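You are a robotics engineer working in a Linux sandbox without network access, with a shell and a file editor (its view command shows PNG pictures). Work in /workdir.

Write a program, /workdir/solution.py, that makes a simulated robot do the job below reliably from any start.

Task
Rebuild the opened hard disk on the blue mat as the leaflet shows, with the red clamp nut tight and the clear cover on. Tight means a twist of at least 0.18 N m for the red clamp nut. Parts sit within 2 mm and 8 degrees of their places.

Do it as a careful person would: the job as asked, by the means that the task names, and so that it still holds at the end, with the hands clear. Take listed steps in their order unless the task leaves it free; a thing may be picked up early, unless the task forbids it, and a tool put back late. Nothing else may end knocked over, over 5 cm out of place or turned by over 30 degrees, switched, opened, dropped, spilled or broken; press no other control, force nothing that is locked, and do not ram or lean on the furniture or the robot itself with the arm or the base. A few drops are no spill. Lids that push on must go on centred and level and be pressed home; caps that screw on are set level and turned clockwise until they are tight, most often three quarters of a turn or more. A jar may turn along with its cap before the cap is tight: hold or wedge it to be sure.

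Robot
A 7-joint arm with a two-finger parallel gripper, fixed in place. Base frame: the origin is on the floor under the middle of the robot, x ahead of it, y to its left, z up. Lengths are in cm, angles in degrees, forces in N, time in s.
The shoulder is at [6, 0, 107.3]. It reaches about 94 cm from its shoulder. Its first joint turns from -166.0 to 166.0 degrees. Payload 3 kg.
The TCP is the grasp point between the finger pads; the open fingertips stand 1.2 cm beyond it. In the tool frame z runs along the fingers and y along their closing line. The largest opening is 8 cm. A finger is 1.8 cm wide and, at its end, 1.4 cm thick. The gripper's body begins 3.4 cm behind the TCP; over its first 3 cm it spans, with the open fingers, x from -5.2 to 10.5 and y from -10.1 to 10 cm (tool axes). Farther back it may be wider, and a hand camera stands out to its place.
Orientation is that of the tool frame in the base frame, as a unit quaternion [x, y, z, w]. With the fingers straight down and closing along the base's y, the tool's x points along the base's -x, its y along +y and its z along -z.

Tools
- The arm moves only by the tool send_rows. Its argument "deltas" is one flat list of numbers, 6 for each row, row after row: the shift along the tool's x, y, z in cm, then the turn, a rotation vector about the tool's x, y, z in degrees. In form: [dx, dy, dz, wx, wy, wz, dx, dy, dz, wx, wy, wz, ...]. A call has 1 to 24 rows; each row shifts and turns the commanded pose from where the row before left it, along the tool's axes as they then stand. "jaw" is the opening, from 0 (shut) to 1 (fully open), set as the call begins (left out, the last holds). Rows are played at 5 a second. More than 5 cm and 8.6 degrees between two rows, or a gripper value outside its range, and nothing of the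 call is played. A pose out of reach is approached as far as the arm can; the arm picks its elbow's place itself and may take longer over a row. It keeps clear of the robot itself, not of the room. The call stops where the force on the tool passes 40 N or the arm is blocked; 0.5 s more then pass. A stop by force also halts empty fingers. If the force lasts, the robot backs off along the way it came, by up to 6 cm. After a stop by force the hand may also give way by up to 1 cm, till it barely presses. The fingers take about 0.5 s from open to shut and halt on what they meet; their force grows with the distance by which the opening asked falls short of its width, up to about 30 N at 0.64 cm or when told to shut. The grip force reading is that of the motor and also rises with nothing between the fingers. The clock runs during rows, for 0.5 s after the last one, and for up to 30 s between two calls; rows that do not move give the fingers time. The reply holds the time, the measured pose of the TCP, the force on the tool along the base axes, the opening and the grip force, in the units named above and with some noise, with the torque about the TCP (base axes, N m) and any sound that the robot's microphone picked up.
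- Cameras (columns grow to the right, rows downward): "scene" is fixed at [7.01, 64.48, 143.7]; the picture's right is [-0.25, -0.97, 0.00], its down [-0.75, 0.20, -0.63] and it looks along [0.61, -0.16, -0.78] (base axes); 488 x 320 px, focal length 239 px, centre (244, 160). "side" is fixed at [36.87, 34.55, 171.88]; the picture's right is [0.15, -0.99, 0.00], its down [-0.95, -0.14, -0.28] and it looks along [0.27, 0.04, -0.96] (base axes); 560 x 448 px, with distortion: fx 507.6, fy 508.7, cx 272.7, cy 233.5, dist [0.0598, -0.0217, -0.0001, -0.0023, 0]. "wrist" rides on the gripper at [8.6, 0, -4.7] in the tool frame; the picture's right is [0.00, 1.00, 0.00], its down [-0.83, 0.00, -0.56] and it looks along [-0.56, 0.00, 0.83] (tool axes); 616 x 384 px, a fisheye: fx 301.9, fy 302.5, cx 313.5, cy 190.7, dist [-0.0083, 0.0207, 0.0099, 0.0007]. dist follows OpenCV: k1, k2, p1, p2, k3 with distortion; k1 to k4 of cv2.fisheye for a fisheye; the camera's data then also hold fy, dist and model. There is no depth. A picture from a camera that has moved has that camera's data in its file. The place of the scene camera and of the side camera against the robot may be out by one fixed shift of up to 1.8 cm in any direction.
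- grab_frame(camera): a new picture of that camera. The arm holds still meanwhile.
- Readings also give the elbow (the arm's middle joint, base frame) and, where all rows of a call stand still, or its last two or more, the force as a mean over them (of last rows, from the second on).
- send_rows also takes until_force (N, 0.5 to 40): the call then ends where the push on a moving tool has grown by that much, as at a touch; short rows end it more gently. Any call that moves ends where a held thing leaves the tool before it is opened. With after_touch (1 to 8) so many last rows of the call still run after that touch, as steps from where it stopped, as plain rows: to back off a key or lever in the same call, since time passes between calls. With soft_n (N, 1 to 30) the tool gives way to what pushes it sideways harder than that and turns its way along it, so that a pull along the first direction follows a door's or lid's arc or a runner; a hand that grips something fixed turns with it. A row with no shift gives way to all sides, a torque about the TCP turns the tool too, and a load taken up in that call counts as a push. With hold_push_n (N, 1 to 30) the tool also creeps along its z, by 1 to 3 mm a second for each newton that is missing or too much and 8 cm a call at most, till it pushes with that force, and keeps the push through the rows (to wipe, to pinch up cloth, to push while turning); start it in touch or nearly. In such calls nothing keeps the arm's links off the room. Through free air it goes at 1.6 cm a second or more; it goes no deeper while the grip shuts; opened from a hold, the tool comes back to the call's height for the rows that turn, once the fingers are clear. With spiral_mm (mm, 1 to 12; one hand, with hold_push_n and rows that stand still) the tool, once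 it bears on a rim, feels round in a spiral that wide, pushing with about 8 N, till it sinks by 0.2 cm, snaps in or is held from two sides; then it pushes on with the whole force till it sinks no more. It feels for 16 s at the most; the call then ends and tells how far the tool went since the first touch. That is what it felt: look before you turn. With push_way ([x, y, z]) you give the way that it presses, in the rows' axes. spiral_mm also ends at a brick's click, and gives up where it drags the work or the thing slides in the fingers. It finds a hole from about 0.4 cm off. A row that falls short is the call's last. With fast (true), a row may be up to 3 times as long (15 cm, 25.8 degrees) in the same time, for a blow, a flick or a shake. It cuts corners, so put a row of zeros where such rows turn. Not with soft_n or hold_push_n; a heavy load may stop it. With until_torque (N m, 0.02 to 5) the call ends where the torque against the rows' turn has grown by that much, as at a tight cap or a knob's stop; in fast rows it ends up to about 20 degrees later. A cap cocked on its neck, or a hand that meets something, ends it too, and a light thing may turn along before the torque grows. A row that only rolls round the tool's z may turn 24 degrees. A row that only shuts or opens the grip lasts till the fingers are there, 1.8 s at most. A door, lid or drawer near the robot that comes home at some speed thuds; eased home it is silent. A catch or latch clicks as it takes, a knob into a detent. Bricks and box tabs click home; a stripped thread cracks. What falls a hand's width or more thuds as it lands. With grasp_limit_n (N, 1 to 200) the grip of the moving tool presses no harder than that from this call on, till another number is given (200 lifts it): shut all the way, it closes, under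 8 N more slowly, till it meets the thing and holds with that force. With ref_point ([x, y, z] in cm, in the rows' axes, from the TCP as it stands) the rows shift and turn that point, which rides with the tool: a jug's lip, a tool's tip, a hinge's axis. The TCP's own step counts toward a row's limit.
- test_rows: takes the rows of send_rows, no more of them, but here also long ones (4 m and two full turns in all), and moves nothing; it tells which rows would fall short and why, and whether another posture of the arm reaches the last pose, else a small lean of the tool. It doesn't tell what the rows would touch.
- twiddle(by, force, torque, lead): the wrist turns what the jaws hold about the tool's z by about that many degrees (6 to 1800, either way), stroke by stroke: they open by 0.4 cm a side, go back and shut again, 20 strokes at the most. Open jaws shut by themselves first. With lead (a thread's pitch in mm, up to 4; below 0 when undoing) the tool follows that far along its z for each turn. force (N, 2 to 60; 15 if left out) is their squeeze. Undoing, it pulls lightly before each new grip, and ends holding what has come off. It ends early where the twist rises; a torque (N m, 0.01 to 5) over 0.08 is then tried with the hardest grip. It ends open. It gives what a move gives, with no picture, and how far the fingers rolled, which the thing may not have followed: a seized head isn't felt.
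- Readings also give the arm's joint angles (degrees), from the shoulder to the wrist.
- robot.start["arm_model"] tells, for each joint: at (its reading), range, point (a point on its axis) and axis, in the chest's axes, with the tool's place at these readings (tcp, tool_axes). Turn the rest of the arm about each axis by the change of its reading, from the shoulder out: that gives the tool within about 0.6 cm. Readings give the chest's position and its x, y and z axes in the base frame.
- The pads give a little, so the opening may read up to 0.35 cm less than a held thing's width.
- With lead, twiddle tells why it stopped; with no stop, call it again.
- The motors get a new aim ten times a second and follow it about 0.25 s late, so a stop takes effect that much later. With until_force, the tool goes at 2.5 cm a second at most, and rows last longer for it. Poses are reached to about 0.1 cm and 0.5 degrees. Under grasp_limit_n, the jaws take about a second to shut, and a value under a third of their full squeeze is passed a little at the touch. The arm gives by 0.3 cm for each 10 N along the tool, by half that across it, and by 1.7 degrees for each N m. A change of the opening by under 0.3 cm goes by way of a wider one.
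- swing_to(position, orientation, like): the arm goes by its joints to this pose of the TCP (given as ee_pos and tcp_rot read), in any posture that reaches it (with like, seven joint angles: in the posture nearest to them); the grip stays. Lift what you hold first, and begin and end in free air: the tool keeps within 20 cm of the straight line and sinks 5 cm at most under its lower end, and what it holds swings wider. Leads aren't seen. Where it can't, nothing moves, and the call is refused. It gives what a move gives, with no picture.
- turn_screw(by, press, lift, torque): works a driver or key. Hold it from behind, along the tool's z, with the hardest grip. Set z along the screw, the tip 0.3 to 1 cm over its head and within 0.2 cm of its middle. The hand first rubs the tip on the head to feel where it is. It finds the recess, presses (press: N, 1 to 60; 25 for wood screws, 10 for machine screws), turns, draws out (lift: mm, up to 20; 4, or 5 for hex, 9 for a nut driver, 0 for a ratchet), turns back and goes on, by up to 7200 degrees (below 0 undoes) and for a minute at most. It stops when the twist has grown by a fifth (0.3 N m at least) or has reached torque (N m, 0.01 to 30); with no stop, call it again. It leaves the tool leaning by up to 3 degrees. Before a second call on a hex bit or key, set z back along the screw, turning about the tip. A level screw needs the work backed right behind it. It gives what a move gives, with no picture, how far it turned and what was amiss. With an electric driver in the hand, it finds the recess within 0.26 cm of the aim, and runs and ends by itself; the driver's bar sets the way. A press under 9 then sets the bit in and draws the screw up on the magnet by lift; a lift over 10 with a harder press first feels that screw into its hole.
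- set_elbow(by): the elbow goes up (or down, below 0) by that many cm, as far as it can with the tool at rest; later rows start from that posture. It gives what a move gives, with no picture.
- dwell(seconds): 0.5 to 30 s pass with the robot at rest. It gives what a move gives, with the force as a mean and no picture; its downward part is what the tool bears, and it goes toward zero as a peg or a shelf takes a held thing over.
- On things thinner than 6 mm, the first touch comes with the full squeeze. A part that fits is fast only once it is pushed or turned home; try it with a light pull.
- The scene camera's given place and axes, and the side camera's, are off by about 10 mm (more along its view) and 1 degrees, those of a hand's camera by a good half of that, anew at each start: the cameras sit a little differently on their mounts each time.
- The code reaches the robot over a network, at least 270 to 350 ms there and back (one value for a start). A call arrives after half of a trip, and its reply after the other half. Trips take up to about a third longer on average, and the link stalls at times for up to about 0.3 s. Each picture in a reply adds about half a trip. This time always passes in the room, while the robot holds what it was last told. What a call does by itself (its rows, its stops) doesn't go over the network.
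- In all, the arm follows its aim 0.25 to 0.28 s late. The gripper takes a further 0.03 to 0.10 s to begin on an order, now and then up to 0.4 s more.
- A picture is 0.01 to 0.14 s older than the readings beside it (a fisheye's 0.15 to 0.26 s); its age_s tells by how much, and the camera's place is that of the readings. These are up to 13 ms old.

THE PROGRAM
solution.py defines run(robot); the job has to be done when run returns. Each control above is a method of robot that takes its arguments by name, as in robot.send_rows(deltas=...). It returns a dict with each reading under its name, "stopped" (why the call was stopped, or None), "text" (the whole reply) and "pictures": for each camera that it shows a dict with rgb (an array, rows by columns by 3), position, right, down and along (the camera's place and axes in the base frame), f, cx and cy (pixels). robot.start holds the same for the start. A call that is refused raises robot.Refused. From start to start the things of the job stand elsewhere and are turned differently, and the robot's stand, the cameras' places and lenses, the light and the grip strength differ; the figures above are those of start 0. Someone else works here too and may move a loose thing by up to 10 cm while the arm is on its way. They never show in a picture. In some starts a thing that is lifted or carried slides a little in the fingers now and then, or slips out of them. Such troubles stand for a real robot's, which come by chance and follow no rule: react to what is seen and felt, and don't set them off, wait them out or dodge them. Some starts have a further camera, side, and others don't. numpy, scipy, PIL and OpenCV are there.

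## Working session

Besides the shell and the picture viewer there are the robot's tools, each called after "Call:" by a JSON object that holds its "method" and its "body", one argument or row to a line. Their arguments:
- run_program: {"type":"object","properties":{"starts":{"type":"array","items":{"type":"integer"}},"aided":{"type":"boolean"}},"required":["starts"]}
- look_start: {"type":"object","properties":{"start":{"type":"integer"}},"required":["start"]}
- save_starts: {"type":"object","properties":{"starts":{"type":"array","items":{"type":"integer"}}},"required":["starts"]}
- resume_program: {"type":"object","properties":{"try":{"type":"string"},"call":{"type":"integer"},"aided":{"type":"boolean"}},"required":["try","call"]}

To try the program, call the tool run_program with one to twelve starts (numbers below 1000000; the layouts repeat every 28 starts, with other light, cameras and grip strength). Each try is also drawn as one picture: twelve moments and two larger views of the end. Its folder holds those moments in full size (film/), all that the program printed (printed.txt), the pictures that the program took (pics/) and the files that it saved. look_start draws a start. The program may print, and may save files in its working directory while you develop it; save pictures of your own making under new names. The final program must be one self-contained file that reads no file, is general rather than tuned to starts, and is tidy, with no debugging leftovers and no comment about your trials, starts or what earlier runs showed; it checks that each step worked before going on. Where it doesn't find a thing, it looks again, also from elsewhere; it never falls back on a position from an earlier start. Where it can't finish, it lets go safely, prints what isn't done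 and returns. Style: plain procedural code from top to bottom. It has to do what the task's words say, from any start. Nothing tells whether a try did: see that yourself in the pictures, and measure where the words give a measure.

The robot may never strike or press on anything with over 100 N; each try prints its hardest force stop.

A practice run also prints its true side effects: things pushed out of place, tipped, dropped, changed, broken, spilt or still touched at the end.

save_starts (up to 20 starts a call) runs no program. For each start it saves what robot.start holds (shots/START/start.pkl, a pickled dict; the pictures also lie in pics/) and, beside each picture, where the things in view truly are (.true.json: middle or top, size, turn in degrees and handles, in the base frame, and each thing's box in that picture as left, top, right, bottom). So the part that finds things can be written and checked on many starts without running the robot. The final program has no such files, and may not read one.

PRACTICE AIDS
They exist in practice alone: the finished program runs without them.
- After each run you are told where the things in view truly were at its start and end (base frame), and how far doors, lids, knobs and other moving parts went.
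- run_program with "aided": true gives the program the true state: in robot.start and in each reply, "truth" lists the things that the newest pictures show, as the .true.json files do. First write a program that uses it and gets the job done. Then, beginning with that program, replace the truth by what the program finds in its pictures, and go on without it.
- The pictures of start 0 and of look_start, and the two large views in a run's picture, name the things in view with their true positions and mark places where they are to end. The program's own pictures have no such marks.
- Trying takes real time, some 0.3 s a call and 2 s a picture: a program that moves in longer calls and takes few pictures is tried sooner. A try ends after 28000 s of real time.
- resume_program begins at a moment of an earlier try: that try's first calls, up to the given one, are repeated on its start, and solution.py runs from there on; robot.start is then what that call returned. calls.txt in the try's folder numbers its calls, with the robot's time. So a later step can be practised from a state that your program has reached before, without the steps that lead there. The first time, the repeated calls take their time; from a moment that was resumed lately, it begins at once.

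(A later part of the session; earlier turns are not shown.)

```bash
cd /workdir; cat src/c_models.py src/d_move.py
```

```text
def lump(length, width, foot, top, x=0.0, y=0.0, yaw=0.0):
    return np.array([x, y, (foot + top) / 2, length / 2, width / 2, (top - foot) / 2, 0, yaw])


def post(radius, foot, top, x=0.0, y=0.0):
    return np.array([x, y, (foot + top) / 2, radius, radius, (top - foot) / 2, radius, 0])


def across(axis, width, height, depths=(0.6, 0.4, 0.2, 0.0), aside=0.0, along=0.0):
    return height * UP + aside * heading(axis - 90) + along * heading(axis), heading(axis), width, depths


HUB, PIVOT, YOKES, RAMP_POCKET, FILTER_POCKET = (-2.81, 0.2), (2.605, -1.4), (4.47, -0.41), (-1.595, -3.64), (4.21, 3.31)
UPRIGHT, OVERTURNED = np.eye(3), turned([180, 0, 0])
SIDES = [turned(v) for v in ([90, 0, 0], [-90, 0, 0], [0, 90, 0], [0, -90, 0])]
SIGNS = [(1, 1), (1, -1), (-1, 1), (-1, -1)]

DRIVE = shape(
    "drive",
    [edge for edge in solid(rectangle(18.57, 13.35), 0.0, 0.77, COLDER, 0.6) if edge[2][2] > 0]
    + solid(rectangle(14.7, 10.2), 0.8, 1.68, BRIGHTER, 0.6)
    + face(rectangle(1.58, 0.89, 0.8, 3.81), 1.23, COLDER)
    + face(circle(1.55, *HUB), 1.53, DARKER),
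    patch(rectangle(17.4, 11.9), 0.77, GREY, 2.5) + patch(rectangle(11, 6), 1.1, DARK, 2)
    + patch(rectangle(1, 0.4, 0.8, 3.81), 1.23, AMBER, 0.3) + patch(rectangle(0.8, 0.8, *HUB), 3.43, PALE, 0.3),
    [lump(18.6, 13.4, 0, 0.8), lump(14.7, 10.2, 0, 1.1), post(0.97, 0, 3.45, *HUB), post(1.55, 0, 1.5, *HUB),
     post(0.25, 0, 3.0, *PIVOT), post(0.19, 0, 2.85, 3.575, 1.27), post(0.19, 0, 2.85, 5.365, -2.09),
     lump(1.8, 1.4, 0, 1.4, *RAMP_POCKET, 28), lump(3.1, 1.9, 0, 1.4, *FILTER_POCKET), lump(1.6, 0.9, 0, 1.2, 0.8, 3.81)]
    + [lump(14.7, 0.2, 0, 1.7, 0, 5 * side) for side in (1, -1)] + [lump(0.2, 10.2, 0, 1.7, 7.25 * side) for side in (1, -1)]
    + [post(0.33, 0, 2.4, 6.73 * u, 4.46 * v) for u, v in SIGNS] + [lump(1, 2, 0, 1.6, 7.9 * u, 3 * v) for u, v in SIGNS])

RAMP = shape(
    "orange ramp",
    [edge for edge in solid(rectangle(1.4, 1.0), 0, 1.5, COLDER, 0.15) if edge[0][0] < 0.69 or edge[0][2] < 1.5]
    + face(np.array([(0.19, -0.35), (0.19, 0.35)]), 1.5, DARKER, 0.06, closed=False),
    patch(rectangle(0.5, 0.6, -0.3), 1.5, AMBER, 0.2) + patch(rectangle(1.0, 0.6), 1.0, AMBER, 0.3),
    [lump(1.4, 1.0, 0, 1.5)], count=1, period=360, rests=[UPRIGHT, OVERTURNED] + SIDES, twins=[turned(180 * UP)],
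    doubt=0.5, tumbles=(70, 64),
    grips=[across(90, 1.0, 1.15)], spare=[across(90, 1.0, 0.75), across(0, 1.4, 0.75)])

PLATTER = shape(
    "platter",
    face(circle(3.25), 0.13, ANY) + face(circle(1.0), 0.13, ANY),
    patch(circle(2.3), 0.13, GREY),
    [post(3.25, 0, 0.13)], count=3, period=0, rests=[UPRIGHT], tumbles=(60, 45),
    grips=[across(0, 6.5, 0.065, (0.55, 0.35, 0.2, 0.05))], spare=[])

SPACER = shape(
    "spacer ring",
    solid(circle(1.45), 0, 0.4, COLDER) + face(circle(1.0)[::-1], 0.4, COLDER),
    patch(circle(1.22), 0.4, AMBER),
    [post(1.45, 0, 0.4)], count=2, period=0, rests=[UPRIGHT], tumbles=(60, 45),
    grips=[across(0, 2.9, 0.2, (0.3, 0.15))], spare=[across(0, 2.9, 0.3, (0.15,))])

NUT = shape(
    "red clamp nut",
    solid(circle(1.5), 0, 0.75, COLDER) + face(circle(0.99)[::-1], 0.75, COLDER),
    patch(circle(1.22), 0.75, RED),
    [post(1.5, 0, 0.75)], count=1, period=0, rests=[UPRIGHT], tumbles=(60, 45),
    grips=[across(0, 3.0, 0.4, (0.4, 0.28))], spare=[across(0, 3.0, 0.55, (0.2,))])

SILVER_YOKE = shape(
    "silver yoke",
    face(rectangle(4.6, 2.0), 0.25, ANY)
    + [edge for x in (1.9, -1.9) for edge in face(circle(0.39, x), 1.0, ANY)[::2] + face(circle(0.22, x)[::-1], 1.0, DARKER)[::3]],
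    patch(rectangle(4.2, 1.7), 0.25, PALE) + patch(rectangle(2, 0.6), 0.4, GREY),
    [lump(4.6, 2.0, 0, 0.45), post(0.39, 0, 1.0, 1.9), post(0.39, 0, 1.0, -1.9)], 
    count=1, period=180, rests=[UPRIGHT, OVERTURNED], tumbles=(110, 104),
    grips=[across(0, 4.6, 0.15, (0.25, 0.1))], spare=[across(90, 2.0, 0.12, aside=x) for x in (0, 1.7)])

BLUE_YOKE = shape(
    "blue yoke",
    face(rectangle(4.6, 2.0), 0.55, ANY) + [edge for x in (1.9, -1.9) for edge in face(circle(0.25, x)[::-1], 0.55, DARKER)[::3]],
    patch(rectangle(4.2, 1.6), 0.55, BLUE) + patch(rectangle(2, 0.6), 0.55, BLUE),
    [lump(4.6, 2.0, 0, 0.55)], count=1, period=180, rests=[UPRIGHT, OVERTURNED], tumbles=(110, 104),
    grips=[across(0, 4.6, 0.4, (0.35, 0.2))], spare=[across(90, 2.0, 0.38, aside=x) for x in (0, 1.7)])

ARM = np.array([(-0.7, 0.55), (-3.1, 0.22), (-4.4, 0.06), (-4.4, -0.06), (-3.1, -0.22), (-0.7, -0.55)])
COIL = np.array([(0.9, -0.5), (2.84, -1.14), (2.84, 1.14), (0.9, 0.5)])
HEAD = shape(
    "head stack",
    [edge for hub, arm, coil, facing in ((1.4, 1.25, 0.45, 1), (0, 0.1, 0.3, -1)) for edge in
     face(np.roll(circle(0.77), 9, 0)[:19], hub, ANY, facing=facing, closed=False)
     + face(circle(0.28)[::-1], hub, DARKER, facing=facing)[::2]
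     + face(ARM, arm, ANY, facing=facing, closed=False) + face(COIL, coil, ANY, facing=facing, closed=False)],
    [zone for z, low, facing in ((1.35, 0.45, 1), (0.05, 0.3, -1)) for zone in
     patch(circle(0.52)[::3], z, PALE, facing=facing) + patch(rectangle(2, 0.2, -1.8), z, PALE, facing=facing)
     + patch(rectangle(0.1, 0.1), z, DARK, facing=facing) + patch(rectangle(0.8, 0.4, 1.9), low, DARK, 0.3, facing)],
    [post(0.77, 0, 1.4), lump(2.0, 0.9, 0.1, 1.25, -1.5), lump(2.0, 0.4, 0.1, 1.25, -3.45), lump(1.0, 1.5, 0.3, 0.45, 1.35),
     lump(1.0, 2.28, 0.3, 0.45, 2.34)],
    count=1, period=360, rests=[UPRIGHT, OVERTURNED], twins=[OVERTURNED],
    tumbles=(112, 106), grips=[across(90, 1.55, 1.0, (0.45, 0.25))],
    spare=[across(angle, 1.55, height, (0.4, 0.2), x) for x in (0, 0.5, -0.5) for angle in (90, 72, 108) for height in (0.9, 0.4)]
    + [across(0, 7.25, 0.4, (0.3, 0.15), along=-0.8)])

FILTER = shape(
    "white filter",
    solid(rounded(2.6, 1.4, 0.25), 0, 1.58, (-1, -0.5, 0), 0.2) + face(rounded(1.98, 0.89, 0.2), 1.58, BRIGHTER, 0.2),
    patch(rectangle(2.3, 1.12), 1.58, PALE, 0.3) + patch(rectangle(1.4, 0.3), 1.58, GREY),
    [lump(2.6, 1.4, 0, 1.6)], count=1, period=180, rests=[UPRIGHT, OVERTURNED] + SIDES[::2],
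    tumbles=(70, 64), grips=[across(0, 2.6, 1.2), across(90, 1.4, 1.2)], spare=[across(0, 2.6, 0.8), across(90, 1.4, 0.8)])

COVER = shape(
    "clear cover",
    solid(rectangle(14.7, 10.2), 0, 2.15, COLDER, 0.9) + solid(circle(1.09), 2.8, 4.12, BRIGHTER),
    patch(circle(0.8)[::2], 4.12, DARK) + patch(rectangle(0.3, 0.3), 4.12, DARK) + patch(circle(0.6)[::2], 4.12, GREY),
    [lump(14.7, 10.2, 0, 2.25), post(1.1, 2.2, 4.25)], count=1, period=180, rests=[UPRIGHT], doubt=0.25,
    tumbles=(), grips=[across(angle, 2.2, 3.6, (0.7, 0.45)) for angle in range(0, 180, 15)], spare=[])

PARTS = [RAMP, PLATTER, SPACER, NUT, SILVER_YOKE, HEAD, BLUE_YOKE, FILTER, COVER]


def block(xs, ys, zs):
    return np.stack(np.meshgrid(xs, ys, zs), -1).reshape(-1, 3)


BODY = np.vstack([block(np.linspace(-2.2, 2.2, 5), np.linspace(-10.2, 10.2, 21), [-3.4]),
                  block([-3.2, 3.2], [-10.2, 0, 10.2], [-7, -10]),
                  block(np.linspace(7, 10.6, 4), np.linspace(-2, 2, 5), [-3.4]),
                  block([-5.3, -4], np.linspace(-3, 3, 5), [-4.2]),
                  block([-6, 6], [-6, 6], [-14, -24])])


def fingers(narrow, wide):
    points = [block(np.linspace(-0.9, 0.9, 7), np.linspace(narrow / 2, wide / 2 + thickness, 7), [z])
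              for z, thickness in ((1.2, 1.4), (0.4, 1.6), (-0.4, 1.9), (-1.4, 2.2), (-2.4, 2.5))]
    return np.vstack(points + [half * (1, -1, 1) for half in points])


def on_mat(points):
    return (points - STATE["mat"]["p"]) @ STATE["mat"]["R"]


def leaflet_gap(points):
    local = on_mat(points)
    return (STATE["mat"]["size"][1] / 2 + 3.0 + 0.25 * local[..., 2] - local[..., 1]).min(-1)


def note(reply):
    STATE["reply"] = reply
    STATE["p"] = np.array(reply["ee_pos"], float) + STATE["bias"]
    STATE["R"] = Rotation.from_quat(reply["tcp_rot"]).as_matrix()
    return reply


def as_numbers(p, R):
    return np.r_[p, np.hstack(yaw_and_lean(p, R))]


def between(a, b, step):
    count = int(max(np.linalg.norm(b[:3] - a[:3]) / step, np.linalg.norm(b[3:] - a[3:]) / 7.8)) + 1
    return list(np.linspace(a, b, count + 1)[1:])


def follow(robot, path, step=4.5, still=0, **options):
    p, R = STATE["aim"]
    last, rows = as_numbers(p, R), []
    for waypoint in path:
        for q in between(last, waypoint, step):
            R1 = attitude(q[3], q[4:])
            rows.append(np.r_[R.T @ (q[:3] - p), Rotation.from_matrix(R.T @ R1).as_rotvec(degrees=True)])
            p, R = q[:3], R1
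        last = waypoint
    rows += [np.zeros(6)] * still
    for i in range(0, len(rows), 24):
        reply = note(robot.send_rows(deltas=np.concatenate(rows[i:i + 24]).tolist(), **options))
        if reply["stopped"]:
            break
    arrived = not reply["stopped"] and np.linalg.norm(STATE["p"] - p) < 0.6 and np.linalg.norm(STATE["R"] - R) < 0.08
    STATE["aim"] = (p, R) if arrived else (STATE["p"], STATE["R"])
    return arrived


def move(robot, p, R=None, **options):
    return follow(robot, [as_numbers(p, STATE["aim"][1] if R is None else R)], **options)


def glide(robot, p, R, load, **options):
    body = np.vstack([BODY, fingers(0, 8), load])
    start, goal = as_numbers(*STATE["aim"]), as_numbers(p, R)
    path = []
    for q in [start] + between(start, goal, 3.5):
        q, R1 = q.copy(), attitude(q[3], q[4:])
        q[2] = max(q[2], STATE["mat"]["p"][2] + 5.0 - (body @ R1[2]).min())
        if path:
            q[:3] += min(leaflet_gap(q[:3] + body @ R1.T) - 0.3, 0) * STATE["mat"]["R"][:, 1]
            while np.linalg.norm(q[:2]) > 60 and wrist_distance(q[:3], R1) > 71:
                q[:2] -= 0.3 * unit(q[:2] - SHOULDER[:2])
        path.append(q)
    path = [q for q in path + [goal] if np.abs(q - start).max() > 1e-3]
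    return follow(robot, [q for q, before in zip(path, [start] + path) if np.abs(q - before).max() > 1e-3], still=2, **options)


def change_posture(robot, R, load):
    mat = STATE["mat"]
    spot = mat["p"] + mat["R"] @ (0, 4 - mat["size"][1] / 2, 24)
    if not move(robot, np.r_[STATE["p"][:2], max(STATE["p"][2], spot[2] - 8)]) and STATE["reply"]["stopped"]:
        return
    glide(robot, spot, STATE["aim"][1], load)
    try:
        note(robot.swing_to(position=spot.tolist(), orientation=Rotation.from_matrix(R).as_quat().tolist(),
                            like=list(robot.start["joint angles"])))
    except robot.Refused:
        return
    finally:
        STATE["aim"] = STATE["p"], STATE["R"]
        log("swung", STATE["reply"]["joint angles"])


def travel(robot, p, R, load=np.zeros((0, 3)), **options):
    if abs(STATE["reply"]["joint angles"][4]) > 110 and tilt_of(-R) < 45:
        change_posture(robot, attitude(as_numbers(p, R)[3]), load)
    if glide(robot, p, R, load, **options):
        return True
    if STATE["reply"]["stopped"]:
        return False
    change_posture(robot, R, load)
    return glide(robot, p, R, load, **options)


def snap(robot):
    raw = robot.grab_frame(camera="wrist")["pictures"]["wrist"]
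    return develop(raw, STATE["p"], STATE["R"], STATE["reply"]["finger_gap"])


def snap_hand(robot):
    view = snap(robot)
    (at, axes), (offset, turn) = view["given"], STATE["mount"]
    STATE["R"] = axes @ turn.T
    STATE["p"] = at - STATE["R"] @ offset
    return view


def look(robot, target, count, distance=13.5, pitch=0.0, earlier=()):
    local = MOUNT + distance * np.array([-0.438, 0, 0.899])
    outward = unit((target - SHOULDER)[:2])
    body = np.vstack([BODY, fingers(8, 8)])
    options = []
    for yaw in range(0, 360, 15):
        for lean in range(0, 41, 5):
            R = attitude(yaw, lean * outward + pitch * heading(yaw)[:2])
            p = target - R @ local
            p[2] = max(p[2], STATE["mat"]["p"][2] + 5.0 - (body @ R[2]).min())
            if reachable(p, R) and leaflet_gap(p + body @ R.T) > 0.5:
                options.append((p, R, unit(p + R @ MOUNT - target), lean))
                break
    views = []
    while options and len(views) < count:
        rays = [unit(view["at"] - target) for view in views + list(earlier)]
        now = as_numbers(*STATE["aim"])
        costs = [lean / 3 + np.degrees(np.arccos(ray[2])) / 3 + abs(as_numbers(p, R)[3] - now[3]) / 12
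                 - min([32] + [np.degrees(np.linalg.norm(ray - other)) for other in rays]) for p, R, ray, lean in options]
        p, R, _, _ = options.pop(int(np.argmin(costs)))
        travel(robot, p, R, jaw=1)
        views.append(snap(robot))
    return views


def find_mat(views, z):
    grid = plane([45, 10, z], 0, 170, 210, 0.5)
    votes = np.any([is_blue(sample(view["rgb"], project(view, grid))) for view in views], 0).astype(np.uint8)
    votes = cv2.morphologyEx(votes, cv2.MORPH_OPEN, np.ones((5, 5)))
    count, labels, stats, _ = cv2.connectedComponentsWithStats(votes)
    if count < 2 or stats[1:, 4].max() < 1500:
        return None
    (x, y), size, yaw = cv2.minAreaRect(grid[labels == 1 + stats[1:, 4].argmax()][:, :2].astype(np.float32))
    centre = np.array([x, y, z])
    yaw += 90 * (size[0] < size[1])
    yaw += 180 * (heading(yaw + 90) @ (centre - SHOULDER) < 0)
    return dict(p=centre, R=turned(yaw * UP), yaw=yaw, size=(max(size), min(size)))


def find_boards(views):
    mat = STATE["mat"]
    grid = plane(mat["p"] + 0.3 * UP, mat["yaw"], 80, 56, 0.2)
    covered = ~np.any([is_blue(sample(view["rgb"], project(view, grid))) for view in views], 0)
    covered &= (np.abs(on_mat(grid)[..., :2]) < np.array(mat["size"]) / 2 + 1).all(-1)
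    boards = covered.astype(np.uint8)
    for operation, size in ((cv2.MORPH_OPEN, 5), (cv2.MORPH_CLOSE, 13), (cv2.MORPH_OPEN, 19)):
        boards = cv2.morphologyEx(boards, operation, cv2.getStructuringElement(cv2.MORPH_ELLIPSE, (size, size)))
    return 0.2 * cv2.distanceTransform(1 - cv2.dilate(boards, np.ones((3, 3))), cv2.DIST_L2, 5)


def board_distance(points):
    cells = np.clip(np.round((on_mat(points)[:, :2] + (40, 28)) / 0.2).astype(int), 0, (400, 280))
    return STATE["boards"][cells[:, 1], cells[:, 0]]


def survey(robot, shift=0.0):
    mat, views = STATE["mat"], []
    for u, v in ((-21, -17), (-21, 1), (0, 1), (21, 1), (21, -17), (0, -17)):
        camera = mat["p"] + mat["R"] @ (u + shift, v + shift, 24)
        outward = unit((camera - SHOULDER)[:2])
        poses = [(camera - back * np.r_[outward, 0.3] - R @ MOUNT, R) for back in range(0, 30, 2)
                 for R in (attitude(mat["yaw"] + 90, lean * outward - 12 * heading(mat["yaw"] + 90)[:2]) for lean in (0, 7, 14))]
        travel(robot, *next((pose for pose in poses if reachable(*pose)), poses[-1]), jaw=1)
        views.append(snap(robot))
    return views


def find_drive(views):
    mat = STATE["mat"]
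    space = evidence(views, mat["p"], mat["yaw"], 56, 40, mat["p"][2] + np.arange(-3, 6.1, 0.6), 0.3)
    return search(DRIVE, space, [turned(a * UP) for a in range(0, 360, 3)], mat["p"][2] + np.array([-3.1, 3.1]), 1)[0]


def solve_camera(drive, views, distant):
    corners = np.c_[rectangle(12, 8), np.ones(4)]
    yaw, pairs = bearing(drive["R"][:, 0]), []
    for view in views:
        space = evidence([view], drive["p"], yaw, 25, 20, drive["p"][2] + np.arange(-2.8, 6.1, 0.35), 0.16)
        seen = search(DRIVE, space, [drive["R"]], drive["p"][2] + np.array([-2.9, 2.9]), 1)[0]
        seen = fit(DRIVE, seen["p"], seen["R"], [view], [1, 1, 1, 1, 1, 2], (9, 6, 4, 2.5, 1.5))
        if seen["support"] > 0.4:
            pairs.append((view, project(view, seen["p"] + corners @ seen["R"].T)))
    if len(pairs) < 5:
        return None

    def misfit(x):
        points = x[:3] + corners @ turned(x[3] * UP).T
        return np.concatenate([(project(mounted(view, x[4:]), points) - uv).ravel() for view, uv in pairs] + [x[4:]])

    x = least_squares(misfit, np.r_[drive["p"], yaw, np.zeros(6)], loss="soft_l1").x
    drive = fit(DRIVE, x[:3], turned(x[3] * UP), [mounted(view, x[4:]) for view in views + distant],
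                [1, 1, 1, 0.001, 0.001, 2, 1, 1, 1, 1, 1, 1], (6, 4, 2.5, 1.5, 1.5))
    return dict(drive, error=x[4:] + drive["change"][6:]) if drive["support"] > 0.55 else None


def calibrate(robot, views):
    drive = find_drive(views)
    close = look(robot, drive["p"] + UP, 4, 13)
    close += look(robot, drive["p"] + UP, 4, 17, -20, close)
    drive = solve_camera(drive, close, views)
    if drive is None:
        return None
    rows = np.vstack([np.c_[np.eye(3), view["tool"][1]] for view in views + close])
    gaps = np.concatenate([view["given"][0] - view["tool"][0] - view["tool"][1] @ MOUNT for view in views + close])
    STATE["bias"], offset = np.split(np.linalg.lstsq(rows, gaps, rcond=None)[0], 2)
    STATE["mount"] = MOUNT + offset, Rotation.from_matrix([view["tool"][1].T @ view["given"][1] for view in close]).mean().as_matrix()
    STATE["camera error"] = drive["error"]
    STATE["aim"] = STATE["aim"][0] + STATE["bias"], STATE["aim"][1]
    note(STATE["reply"])
    return drive, [mounted(view, drive["error"]) for view in views + close]


def begin(robot):
    STATE.update({"bias": np.zeros(3), "camera error": np.zeros(6), "gain": np.ones(3, np.float32),
                  "loose": [], "fitted": [], "failed": []})
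    note(robot.start)
    STATE["aim"] = STATE["p"], STATE["R"]
    STATE["mat"] = find_mat([picture(raw) for raw in robot.start["pictures"].values()], 75.2)
```

```bash
cd /workdir; cat src/e_find.py src/f_plan.py
```

```text
def middle_of(thing):
    return thing["p"] + thing["R"][:, 2] * thing["model"]["height"] / 2


def quality(thing):
    return thing["support"] * thing["colour"]


def levelled(R):
    axis = R[:, np.abs(R[2]).argmax()] * np.sign(R[2, np.abs(R[2]).argmax()])
    return turned(unit(np.cross(axis, UP)) * np.degrees(np.arccos(min(axis[2], 1)))) @ R


def leans(angles, directions):
    return [np.eye(3)] + [turned(angle * heading(a)) for angle in angles for a in np.arange(directions) * 360 / directions]


def posed(thing, R):
    return dict(thing, p=middle_of(thing) - R[:, 2] * thing["model"]["height"] / 2, R=R)


def refine(guess, views):
    model = guess["model"]
    spin = 4 if model["period"] else 0.001
    free = fit(model, guess["p"], guess["R"], views, [0.3, 0.3, 0.3, 6, 6, spin], (6, 4, 2.5, 1.5, 1.5))
    flat = posed(free, levelled(free["R"]))
    flat = fit(model, flat["p"], flat["R"], views, [0.3, 0.3, 0.3, 0.001, 0.001, spin], (4, 2.5, 1.5))
    return flat if flat["support"] > free["support"] - 0.06 or tilt_of(flat["R"] @ free["R"].T) < 4 else free


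def measure(guess, views, span=1.2):
    model, ground = guess["model"], STATE["mat"]["p"][2]
    foot = guess["p"][2] + lowest(model, guess["R"]) - ground
    size = 2 * (np.hypot(model["radius"], model["height"]) + span)
    top = foot + 1.2 + model["height"] + model["radius"] / 2 * (model is not COVER)
    space = evidence(views, guess["p"], 0, size, size, ground + np.arange(-0.4, top, 0.2), 0.12)
    spins = np.arange(-3, 4) * min(6, 18 / model["radius"]) if model["period"] else [0]
    things = []
    for twin in [UPRIGHT] + model.get("twins", []):
        turns = [lean @ turned(a * UP) @ guess["R"] @ twin for a in spins for lean in leans([10, 20] * (model is not COVER), 8)]
        things.append(refine(search(model, space, turns, ground + np.array([max(foot - 1, -0.3), foot + 1]), 1, size / 2 - span)[0], views))
    return max(things, key=lambda thing: thing["support"])


def outline_of(thing):
    return thing["p"] + thing["model"]["hull"] @ thing["R"].T


def is_in_drive(thing):
    local = (outline_of(thing) - STATE["drive"]["p"]) @ STATE["drive"]["R"]
    return (np.abs(local[:, :2]) < (7.5, 5.3)).all(1).any()


def is_sure(thing):
    middle, foot = middle_of(thing), on_mat(outline_of(thing))[:, 2].min()
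    afloat = foot > 0.4 and (np.abs(on_mat(middle)[:2]) > np.array(STATE["mat"]["size"]) / 2).any()
    sunken = foot < 0.8 and (np.abs((outline_of(thing) - STATE["drive"]["p"]) @ STATE["drive"]["R"][:, :2]) < (7.5, 5.3)).all()
    return quality(thing) > thing["model"].get("doubt", 0.36) and not afloat and not sunken


def is_new(thing, known):
    return all(np.linalg.norm((middle_of(thing) - middle_of(other))[:2]) > 0.5 * thing["model"]["radius"]
               or middle_of(thing)[2] - middle_of(other)[2] > 0.3 for other in known if other["model"] is thing["model"])


def orientations(model, thorough):
    if not model["period"]:
        return leans([18, 40, 90] * thorough, 16)
    yaws = [turned(a * UP) for a in np.arange(0, model["period"], min(12, 35 / model["radius"]))]
    slopes = leans([18] if 2 < model["radius"] < 5 else [], 4)
    return [yaw @ lean @ rest for yaw in yaws for lean in slopes for rest in model["rests"]] if thorough else yaws


def spot_parts(views):
    mat = STATE["mat"]
    space = evidence(views, mat["p"], mat["yaw"], 72, 46, mat["p"][2] + np.arange(-0.3, 4.7, 0.3), 0.2)
    known = STATE["fitted"] + [thing for thing in (refine(old, views) for old in STATE["loose"]) if is_sure(thing)]
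    for model in PARTS:
        for thorough in (False, True):
            missing = model["count"] - sum(thing["model"] is model for thing in known)
            if missing > 0:
                guesses = search(model, space, orientations(model, thorough), mat["p"][2] + np.array([-0.1, 3.7]), model["count"] + 3)
                things = [measure(guess, views) for guess in guesses if guess["score"] > max(0.12, 0.6 * guesses[model["count"] - 1]["score"])]
                for thing in sorted(things, key=quality, reverse=True):
                    if missing > 0 and is_sure(thing) and is_new(thing, known):
                        known.append(thing)
                        missing -= 1
    STATE["loose"] = known[len(STATE["fitted"]):]


def gaps(points, things):
    height = points[:, 2] - STATE["mat"]["p"][2]
    gap = np.minimum(2.5 * height, np.hypot(board_distance(points), 2.5 * np.maximum(height - 0.6, 0)))
    for thing in things:
        lumps, local = thing["model"]["lumps"], (points - thing["p"]) @ thing["R"]
        near = (np.linalg.norm(local[:, :2], axis=1) < thing["model"]["radius"] + 0.5) & (local[:, 2] < thing["model"]["height"] + 0.5)
        if near.any():
            x, y, z = np.moveaxis(local[near, None] - lumps[:, :3], -1, 0)
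            cos, sin = np.cos(np.radians(lumps[:, 7])), np.sin(np.radians(lumps[:, 7]))
            beside = np.hypot(np.maximum(np.abs(x * cos + y * sin) - lumps[:, 3] + lumps[:, 6], 0),
                              np.maximum(np.abs(y * cos - x * sin) - lumps[:, 4] + lumps[:, 6], 0)) - lumps[:, 6]
            over = (z if thing["R"][2, 2] > 0.7 else np.abs(z)) - lumps[:, 5]
            gap[near] = np.minimum(gap[near], np.hypot(np.maximum(beside, 0), 2.5 * np.maximum(over, 0)).min(1))
    return gap


def strain(p, R, finger_points, things):
    if not reachable(p, R):
        return np.inf
    body = p + BODY @ R.T - 0.3 * UP
    local = on_mat(body)
    if leaflet_gap(body) < 0 or ((local[:, 2] < 2.4) & (board_distance(body) < 1)).any():
        return np.inf
    gap = gaps(np.vstack([body, p + finger_points @ R.T]), things).min()
    overhang = np.abs(local[local[:, 2] < 8, 0]).max(initial=0) - STATE["mat"]["size"][0] / 2 - 3
    yaw, lean = yaw_and_lean(p, R)
    roll, twist = abs(yaw - bearing(p - SHOULDER) - 45), np.linalg.norm(lean) - lean @ unit((p - SHOULDER)[:2])
    repeats = sum(np.exp(-np.linalg.norm(p - p1) / 2 - (1 - abs(R[:, 1] @ R1[:, 1])) * 12) for p1, R1 in STATE["failed"])
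    comfort = max(overhang, 0) / 2 + roll / 300 + max(roll - 135, 0) / 15 + twist / 40 + 3 * repeats
    return comfort + 3 * max(1 - gap / 0.3, 0) if gap > 0.04 else np.inf


def alike(thing):
    return [dict(thing, R=thing["R"] @ turned(a * UP)) for a in np.arange(0, 360, thing["model"]["period"] or 7.5)]


def tool_for(thing, grip):
    return thing["p"] + thing["R"] @ grip["p"], thing["R"] @ grip["R"]


def best_way(poses, grip, things, gaps_left=(0.0,)):
    best = dict(cost=np.inf)
    for play in (0.9, 0.55):
        opening = min(grip["width"] + play, 8)
        finger_points = fingers(grip["width"], opening)
        for left in gaps_left:
            for pose in poses if 6 * left + 1.2 - play < best["cost"] else []:
                p, R = tool_for(pose, grip)
                cost = 6 * left + 0.9 - play + strain(p + left * UP, R, finger_points, things)
                if cost < best["cost"]:
                    best = dict(cost=cost, pose=pose, left=left, opening=opening)
    return best


def grips(thing, kinds, pitches):
    down, options = -levelled(thing["R"])[2], []
    for rank, (point, axis, width, depths) in enumerate(kinds):
        for side in (1, -1)[:(1 + (thing["model"]["period"] == 360)) * (abs(axis @ down) < 0.1)]:
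            for pitch in pitches:
                R = np.c_[np.cross(side * axis, down), side * axis, down] @ turned([0, pitch, 0])
                options += [dict(cost=abs(pitch) / 6 + i + rank / 20, p=point + (depth - 1.2) * R[:, 2], R=R, width=width)
                            for i, depth in enumerate(depths)]
    return sorted(options, key=lambda grip: grip["cost"])


def surroundings(thing):
    return [STATE["drive"]] + STATE["fitted"] + [other for other in STATE["loose"] if other is not thing]


GAPS_LEFT = (0.0, 0.15, 0.3, 0.45)
PITCHES = (0, 5, -5, 10, -10, 15, -15, 20, -20, 25, -25, 32, 38, 44)


def plan_fitting(thing, seat):
    things, best = surroundings(thing), dict(cost=np.inf)
    for grip in grips(thing, thing["model"]["grips"], PITCHES) if tilt_of(thing["R"]) < 45 else []:
        if grip["cost"] < best["cost"]:
            pick = best_way(alike(thing), grip, things)
            if grip["cost"] + pick["cost"] < best["cost"]:
                place = best_way(alike(seat), grip, things, GAPS_LEFT)
                cost = grip["cost"] + pick["cost"] + place["cost"]
                if cost < best["cost"]:
                    best = dict(cost=cost, grip=grip, pick=pick, place=place)
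    return best if best["cost"] < np.inf else None


def free_spots(thing):
    mat = STATE["mat"]
    spots = plane(mat["p"], mat["yaw"], *mat["size"], 1.0).reshape(-1, 3)
    room = np.minimum(board_distance(spots), (np.array(mat["size"]) / 2 - np.abs(on_mat(spots)[:, :2])).min(1))
    for other in surroundings(thing)[1:]:
        room = np.minimum(room, np.linalg.norm((spots - other["p"])[:, :2], axis=1) - other["model"]["radius"])
    reach = np.linalg.norm((spots - SHOULDER)[:, :2], axis=1)
    merit = np.minimum(room, 9) - np.maximum(np.abs(reach - 58) - 10, 0) / 2 - np.maximum(on_mat(spots)[:, 1] - 4, 0) / 2
    merit -= np.linalg.norm(spots - STATE["drive"]["p"], axis=1) / 30
    merit[room < min(thing["model"]["radius"] + 0.5, 6)] = -np.inf
    chosen = []
    while len(chosen) < 3 and merit.max() > -np.inf:
        chosen.append(spots[merit.argmax()])
        merit[np.linalg.norm(spots - chosen[-1], axis=1) < 5] = -np.inf
    return chosen


def resting_poses(model, R, spots):
    landing = model["hull"].mean(0) - 0.8 * model["radius"] * UP * (tilt_of(R @ levelled(R).T) > 5)
    return [dict(model=model, p=spot - np.r_[(R1 @ landing)[:2], lowest(model, R1)], R=R1, depth=0.0)
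            for spot in spots for R1 in (turned(a * UP) @ R for a in range(0, 360, 15))]


def handlings(thing, tumble):
    model, rest, options = thing["model"], levelled(thing["R"]), []
    for grip in grips(thing, model["grips"] + model["spare"], PITCHES):
        for angle in np.outer((1, -1), model["tumbles"]).ravel() if tumble else [0]:
            R = turned(angle * rest @ grip["R"][:, 1]) @ rest
            drop = lowest(model, R) + 0.4 - ((grip["p"] + BODY @ grip["R"].T) @ R[2]).min()
            if drop < 1 and R[2, 2] > rest[2, 2] + 0.3 * tumble - 0.01:
                options.append((grip["cost"] / (1 + 2 * tumble) + 6 * max(drop, 0) - abs(angle) / 4, grip, R))
    return sorted(options, key=lambda option: option[0])


def plan_moving(thing, tumble):
    model, things, spots, best = thing["model"], surroundings(thing), free_spots(thing), dict(cost=np.inf)
    poses = resting_poses(model, levelled(thing["R"]), spots)
    if not tumble and tilt_of(thing["R"]) > 45:
        later = handlings(thing, True)[:40]
        poses = [pose for pose in poses if any(best_way(alike(pose), grip, things)["cost"] < 1.5 for _, grip, _ in later)] or poses
    for cost, grip, R in handlings(thing, tumble):
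        pick = best_way(alike(thing), grip, things) if cost + 1 < best["cost"] else None
        if pick and cost + pick["cost"] + 1 < best["cost"]:
            place = best_way(resting_poses(model, R, spots) if tumble else poses, grip, things, GAPS_LEFT + (0.7, 1.0))
            cost += pick["cost"] + place["cost"] - 6 * place.get("left", 0) * tumble
            if cost < best["cost"]:
                best = dict(cost=cost, grip=grip, pick=pick, place=dict(place, opening=min(grip["width"] + 2.5, 8)) if tumble else place)
    return best if best["cost"] < np.inf else None


def seat_for(model, spot, foot, yaw, entry):
    drive = STATE["drive"]
    return dict(model=model, p=drive["p"] + drive["R"] @ np.r_[spot, foot], R=drive["R"] @ turned(yaw * UP), depth=entry - foot)


STEPS = [(RAMP, RAMP_POCKET, 1.1, 28, 1.4), (PLATTER, HUB, 1.5, 0, 3.45), (SPACER, HUB, 1.63, 0, 3.45),
         (PLATTER, HUB, 2.03, 0, 3.45), (SPACER, HUB, 2.16, 0, 3.45), (PLATTER, HUB, 2.56, 0, 3.45), (NUT, HUB, 2.98, 0, 3.45),
         (SILVER_YOKE, YOKES, 1.1, 118, 2.85), (HEAD, PIVOT, 1.35, 28, 3.0), (BLUE_YOKE, YOKES, 1.88, 118, 2.85),
         (FILTER, FILTER_POCKET, 1.1, 0, 1.4), (COVER, (0, 0), 1.66, 0, 2.6)]
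```

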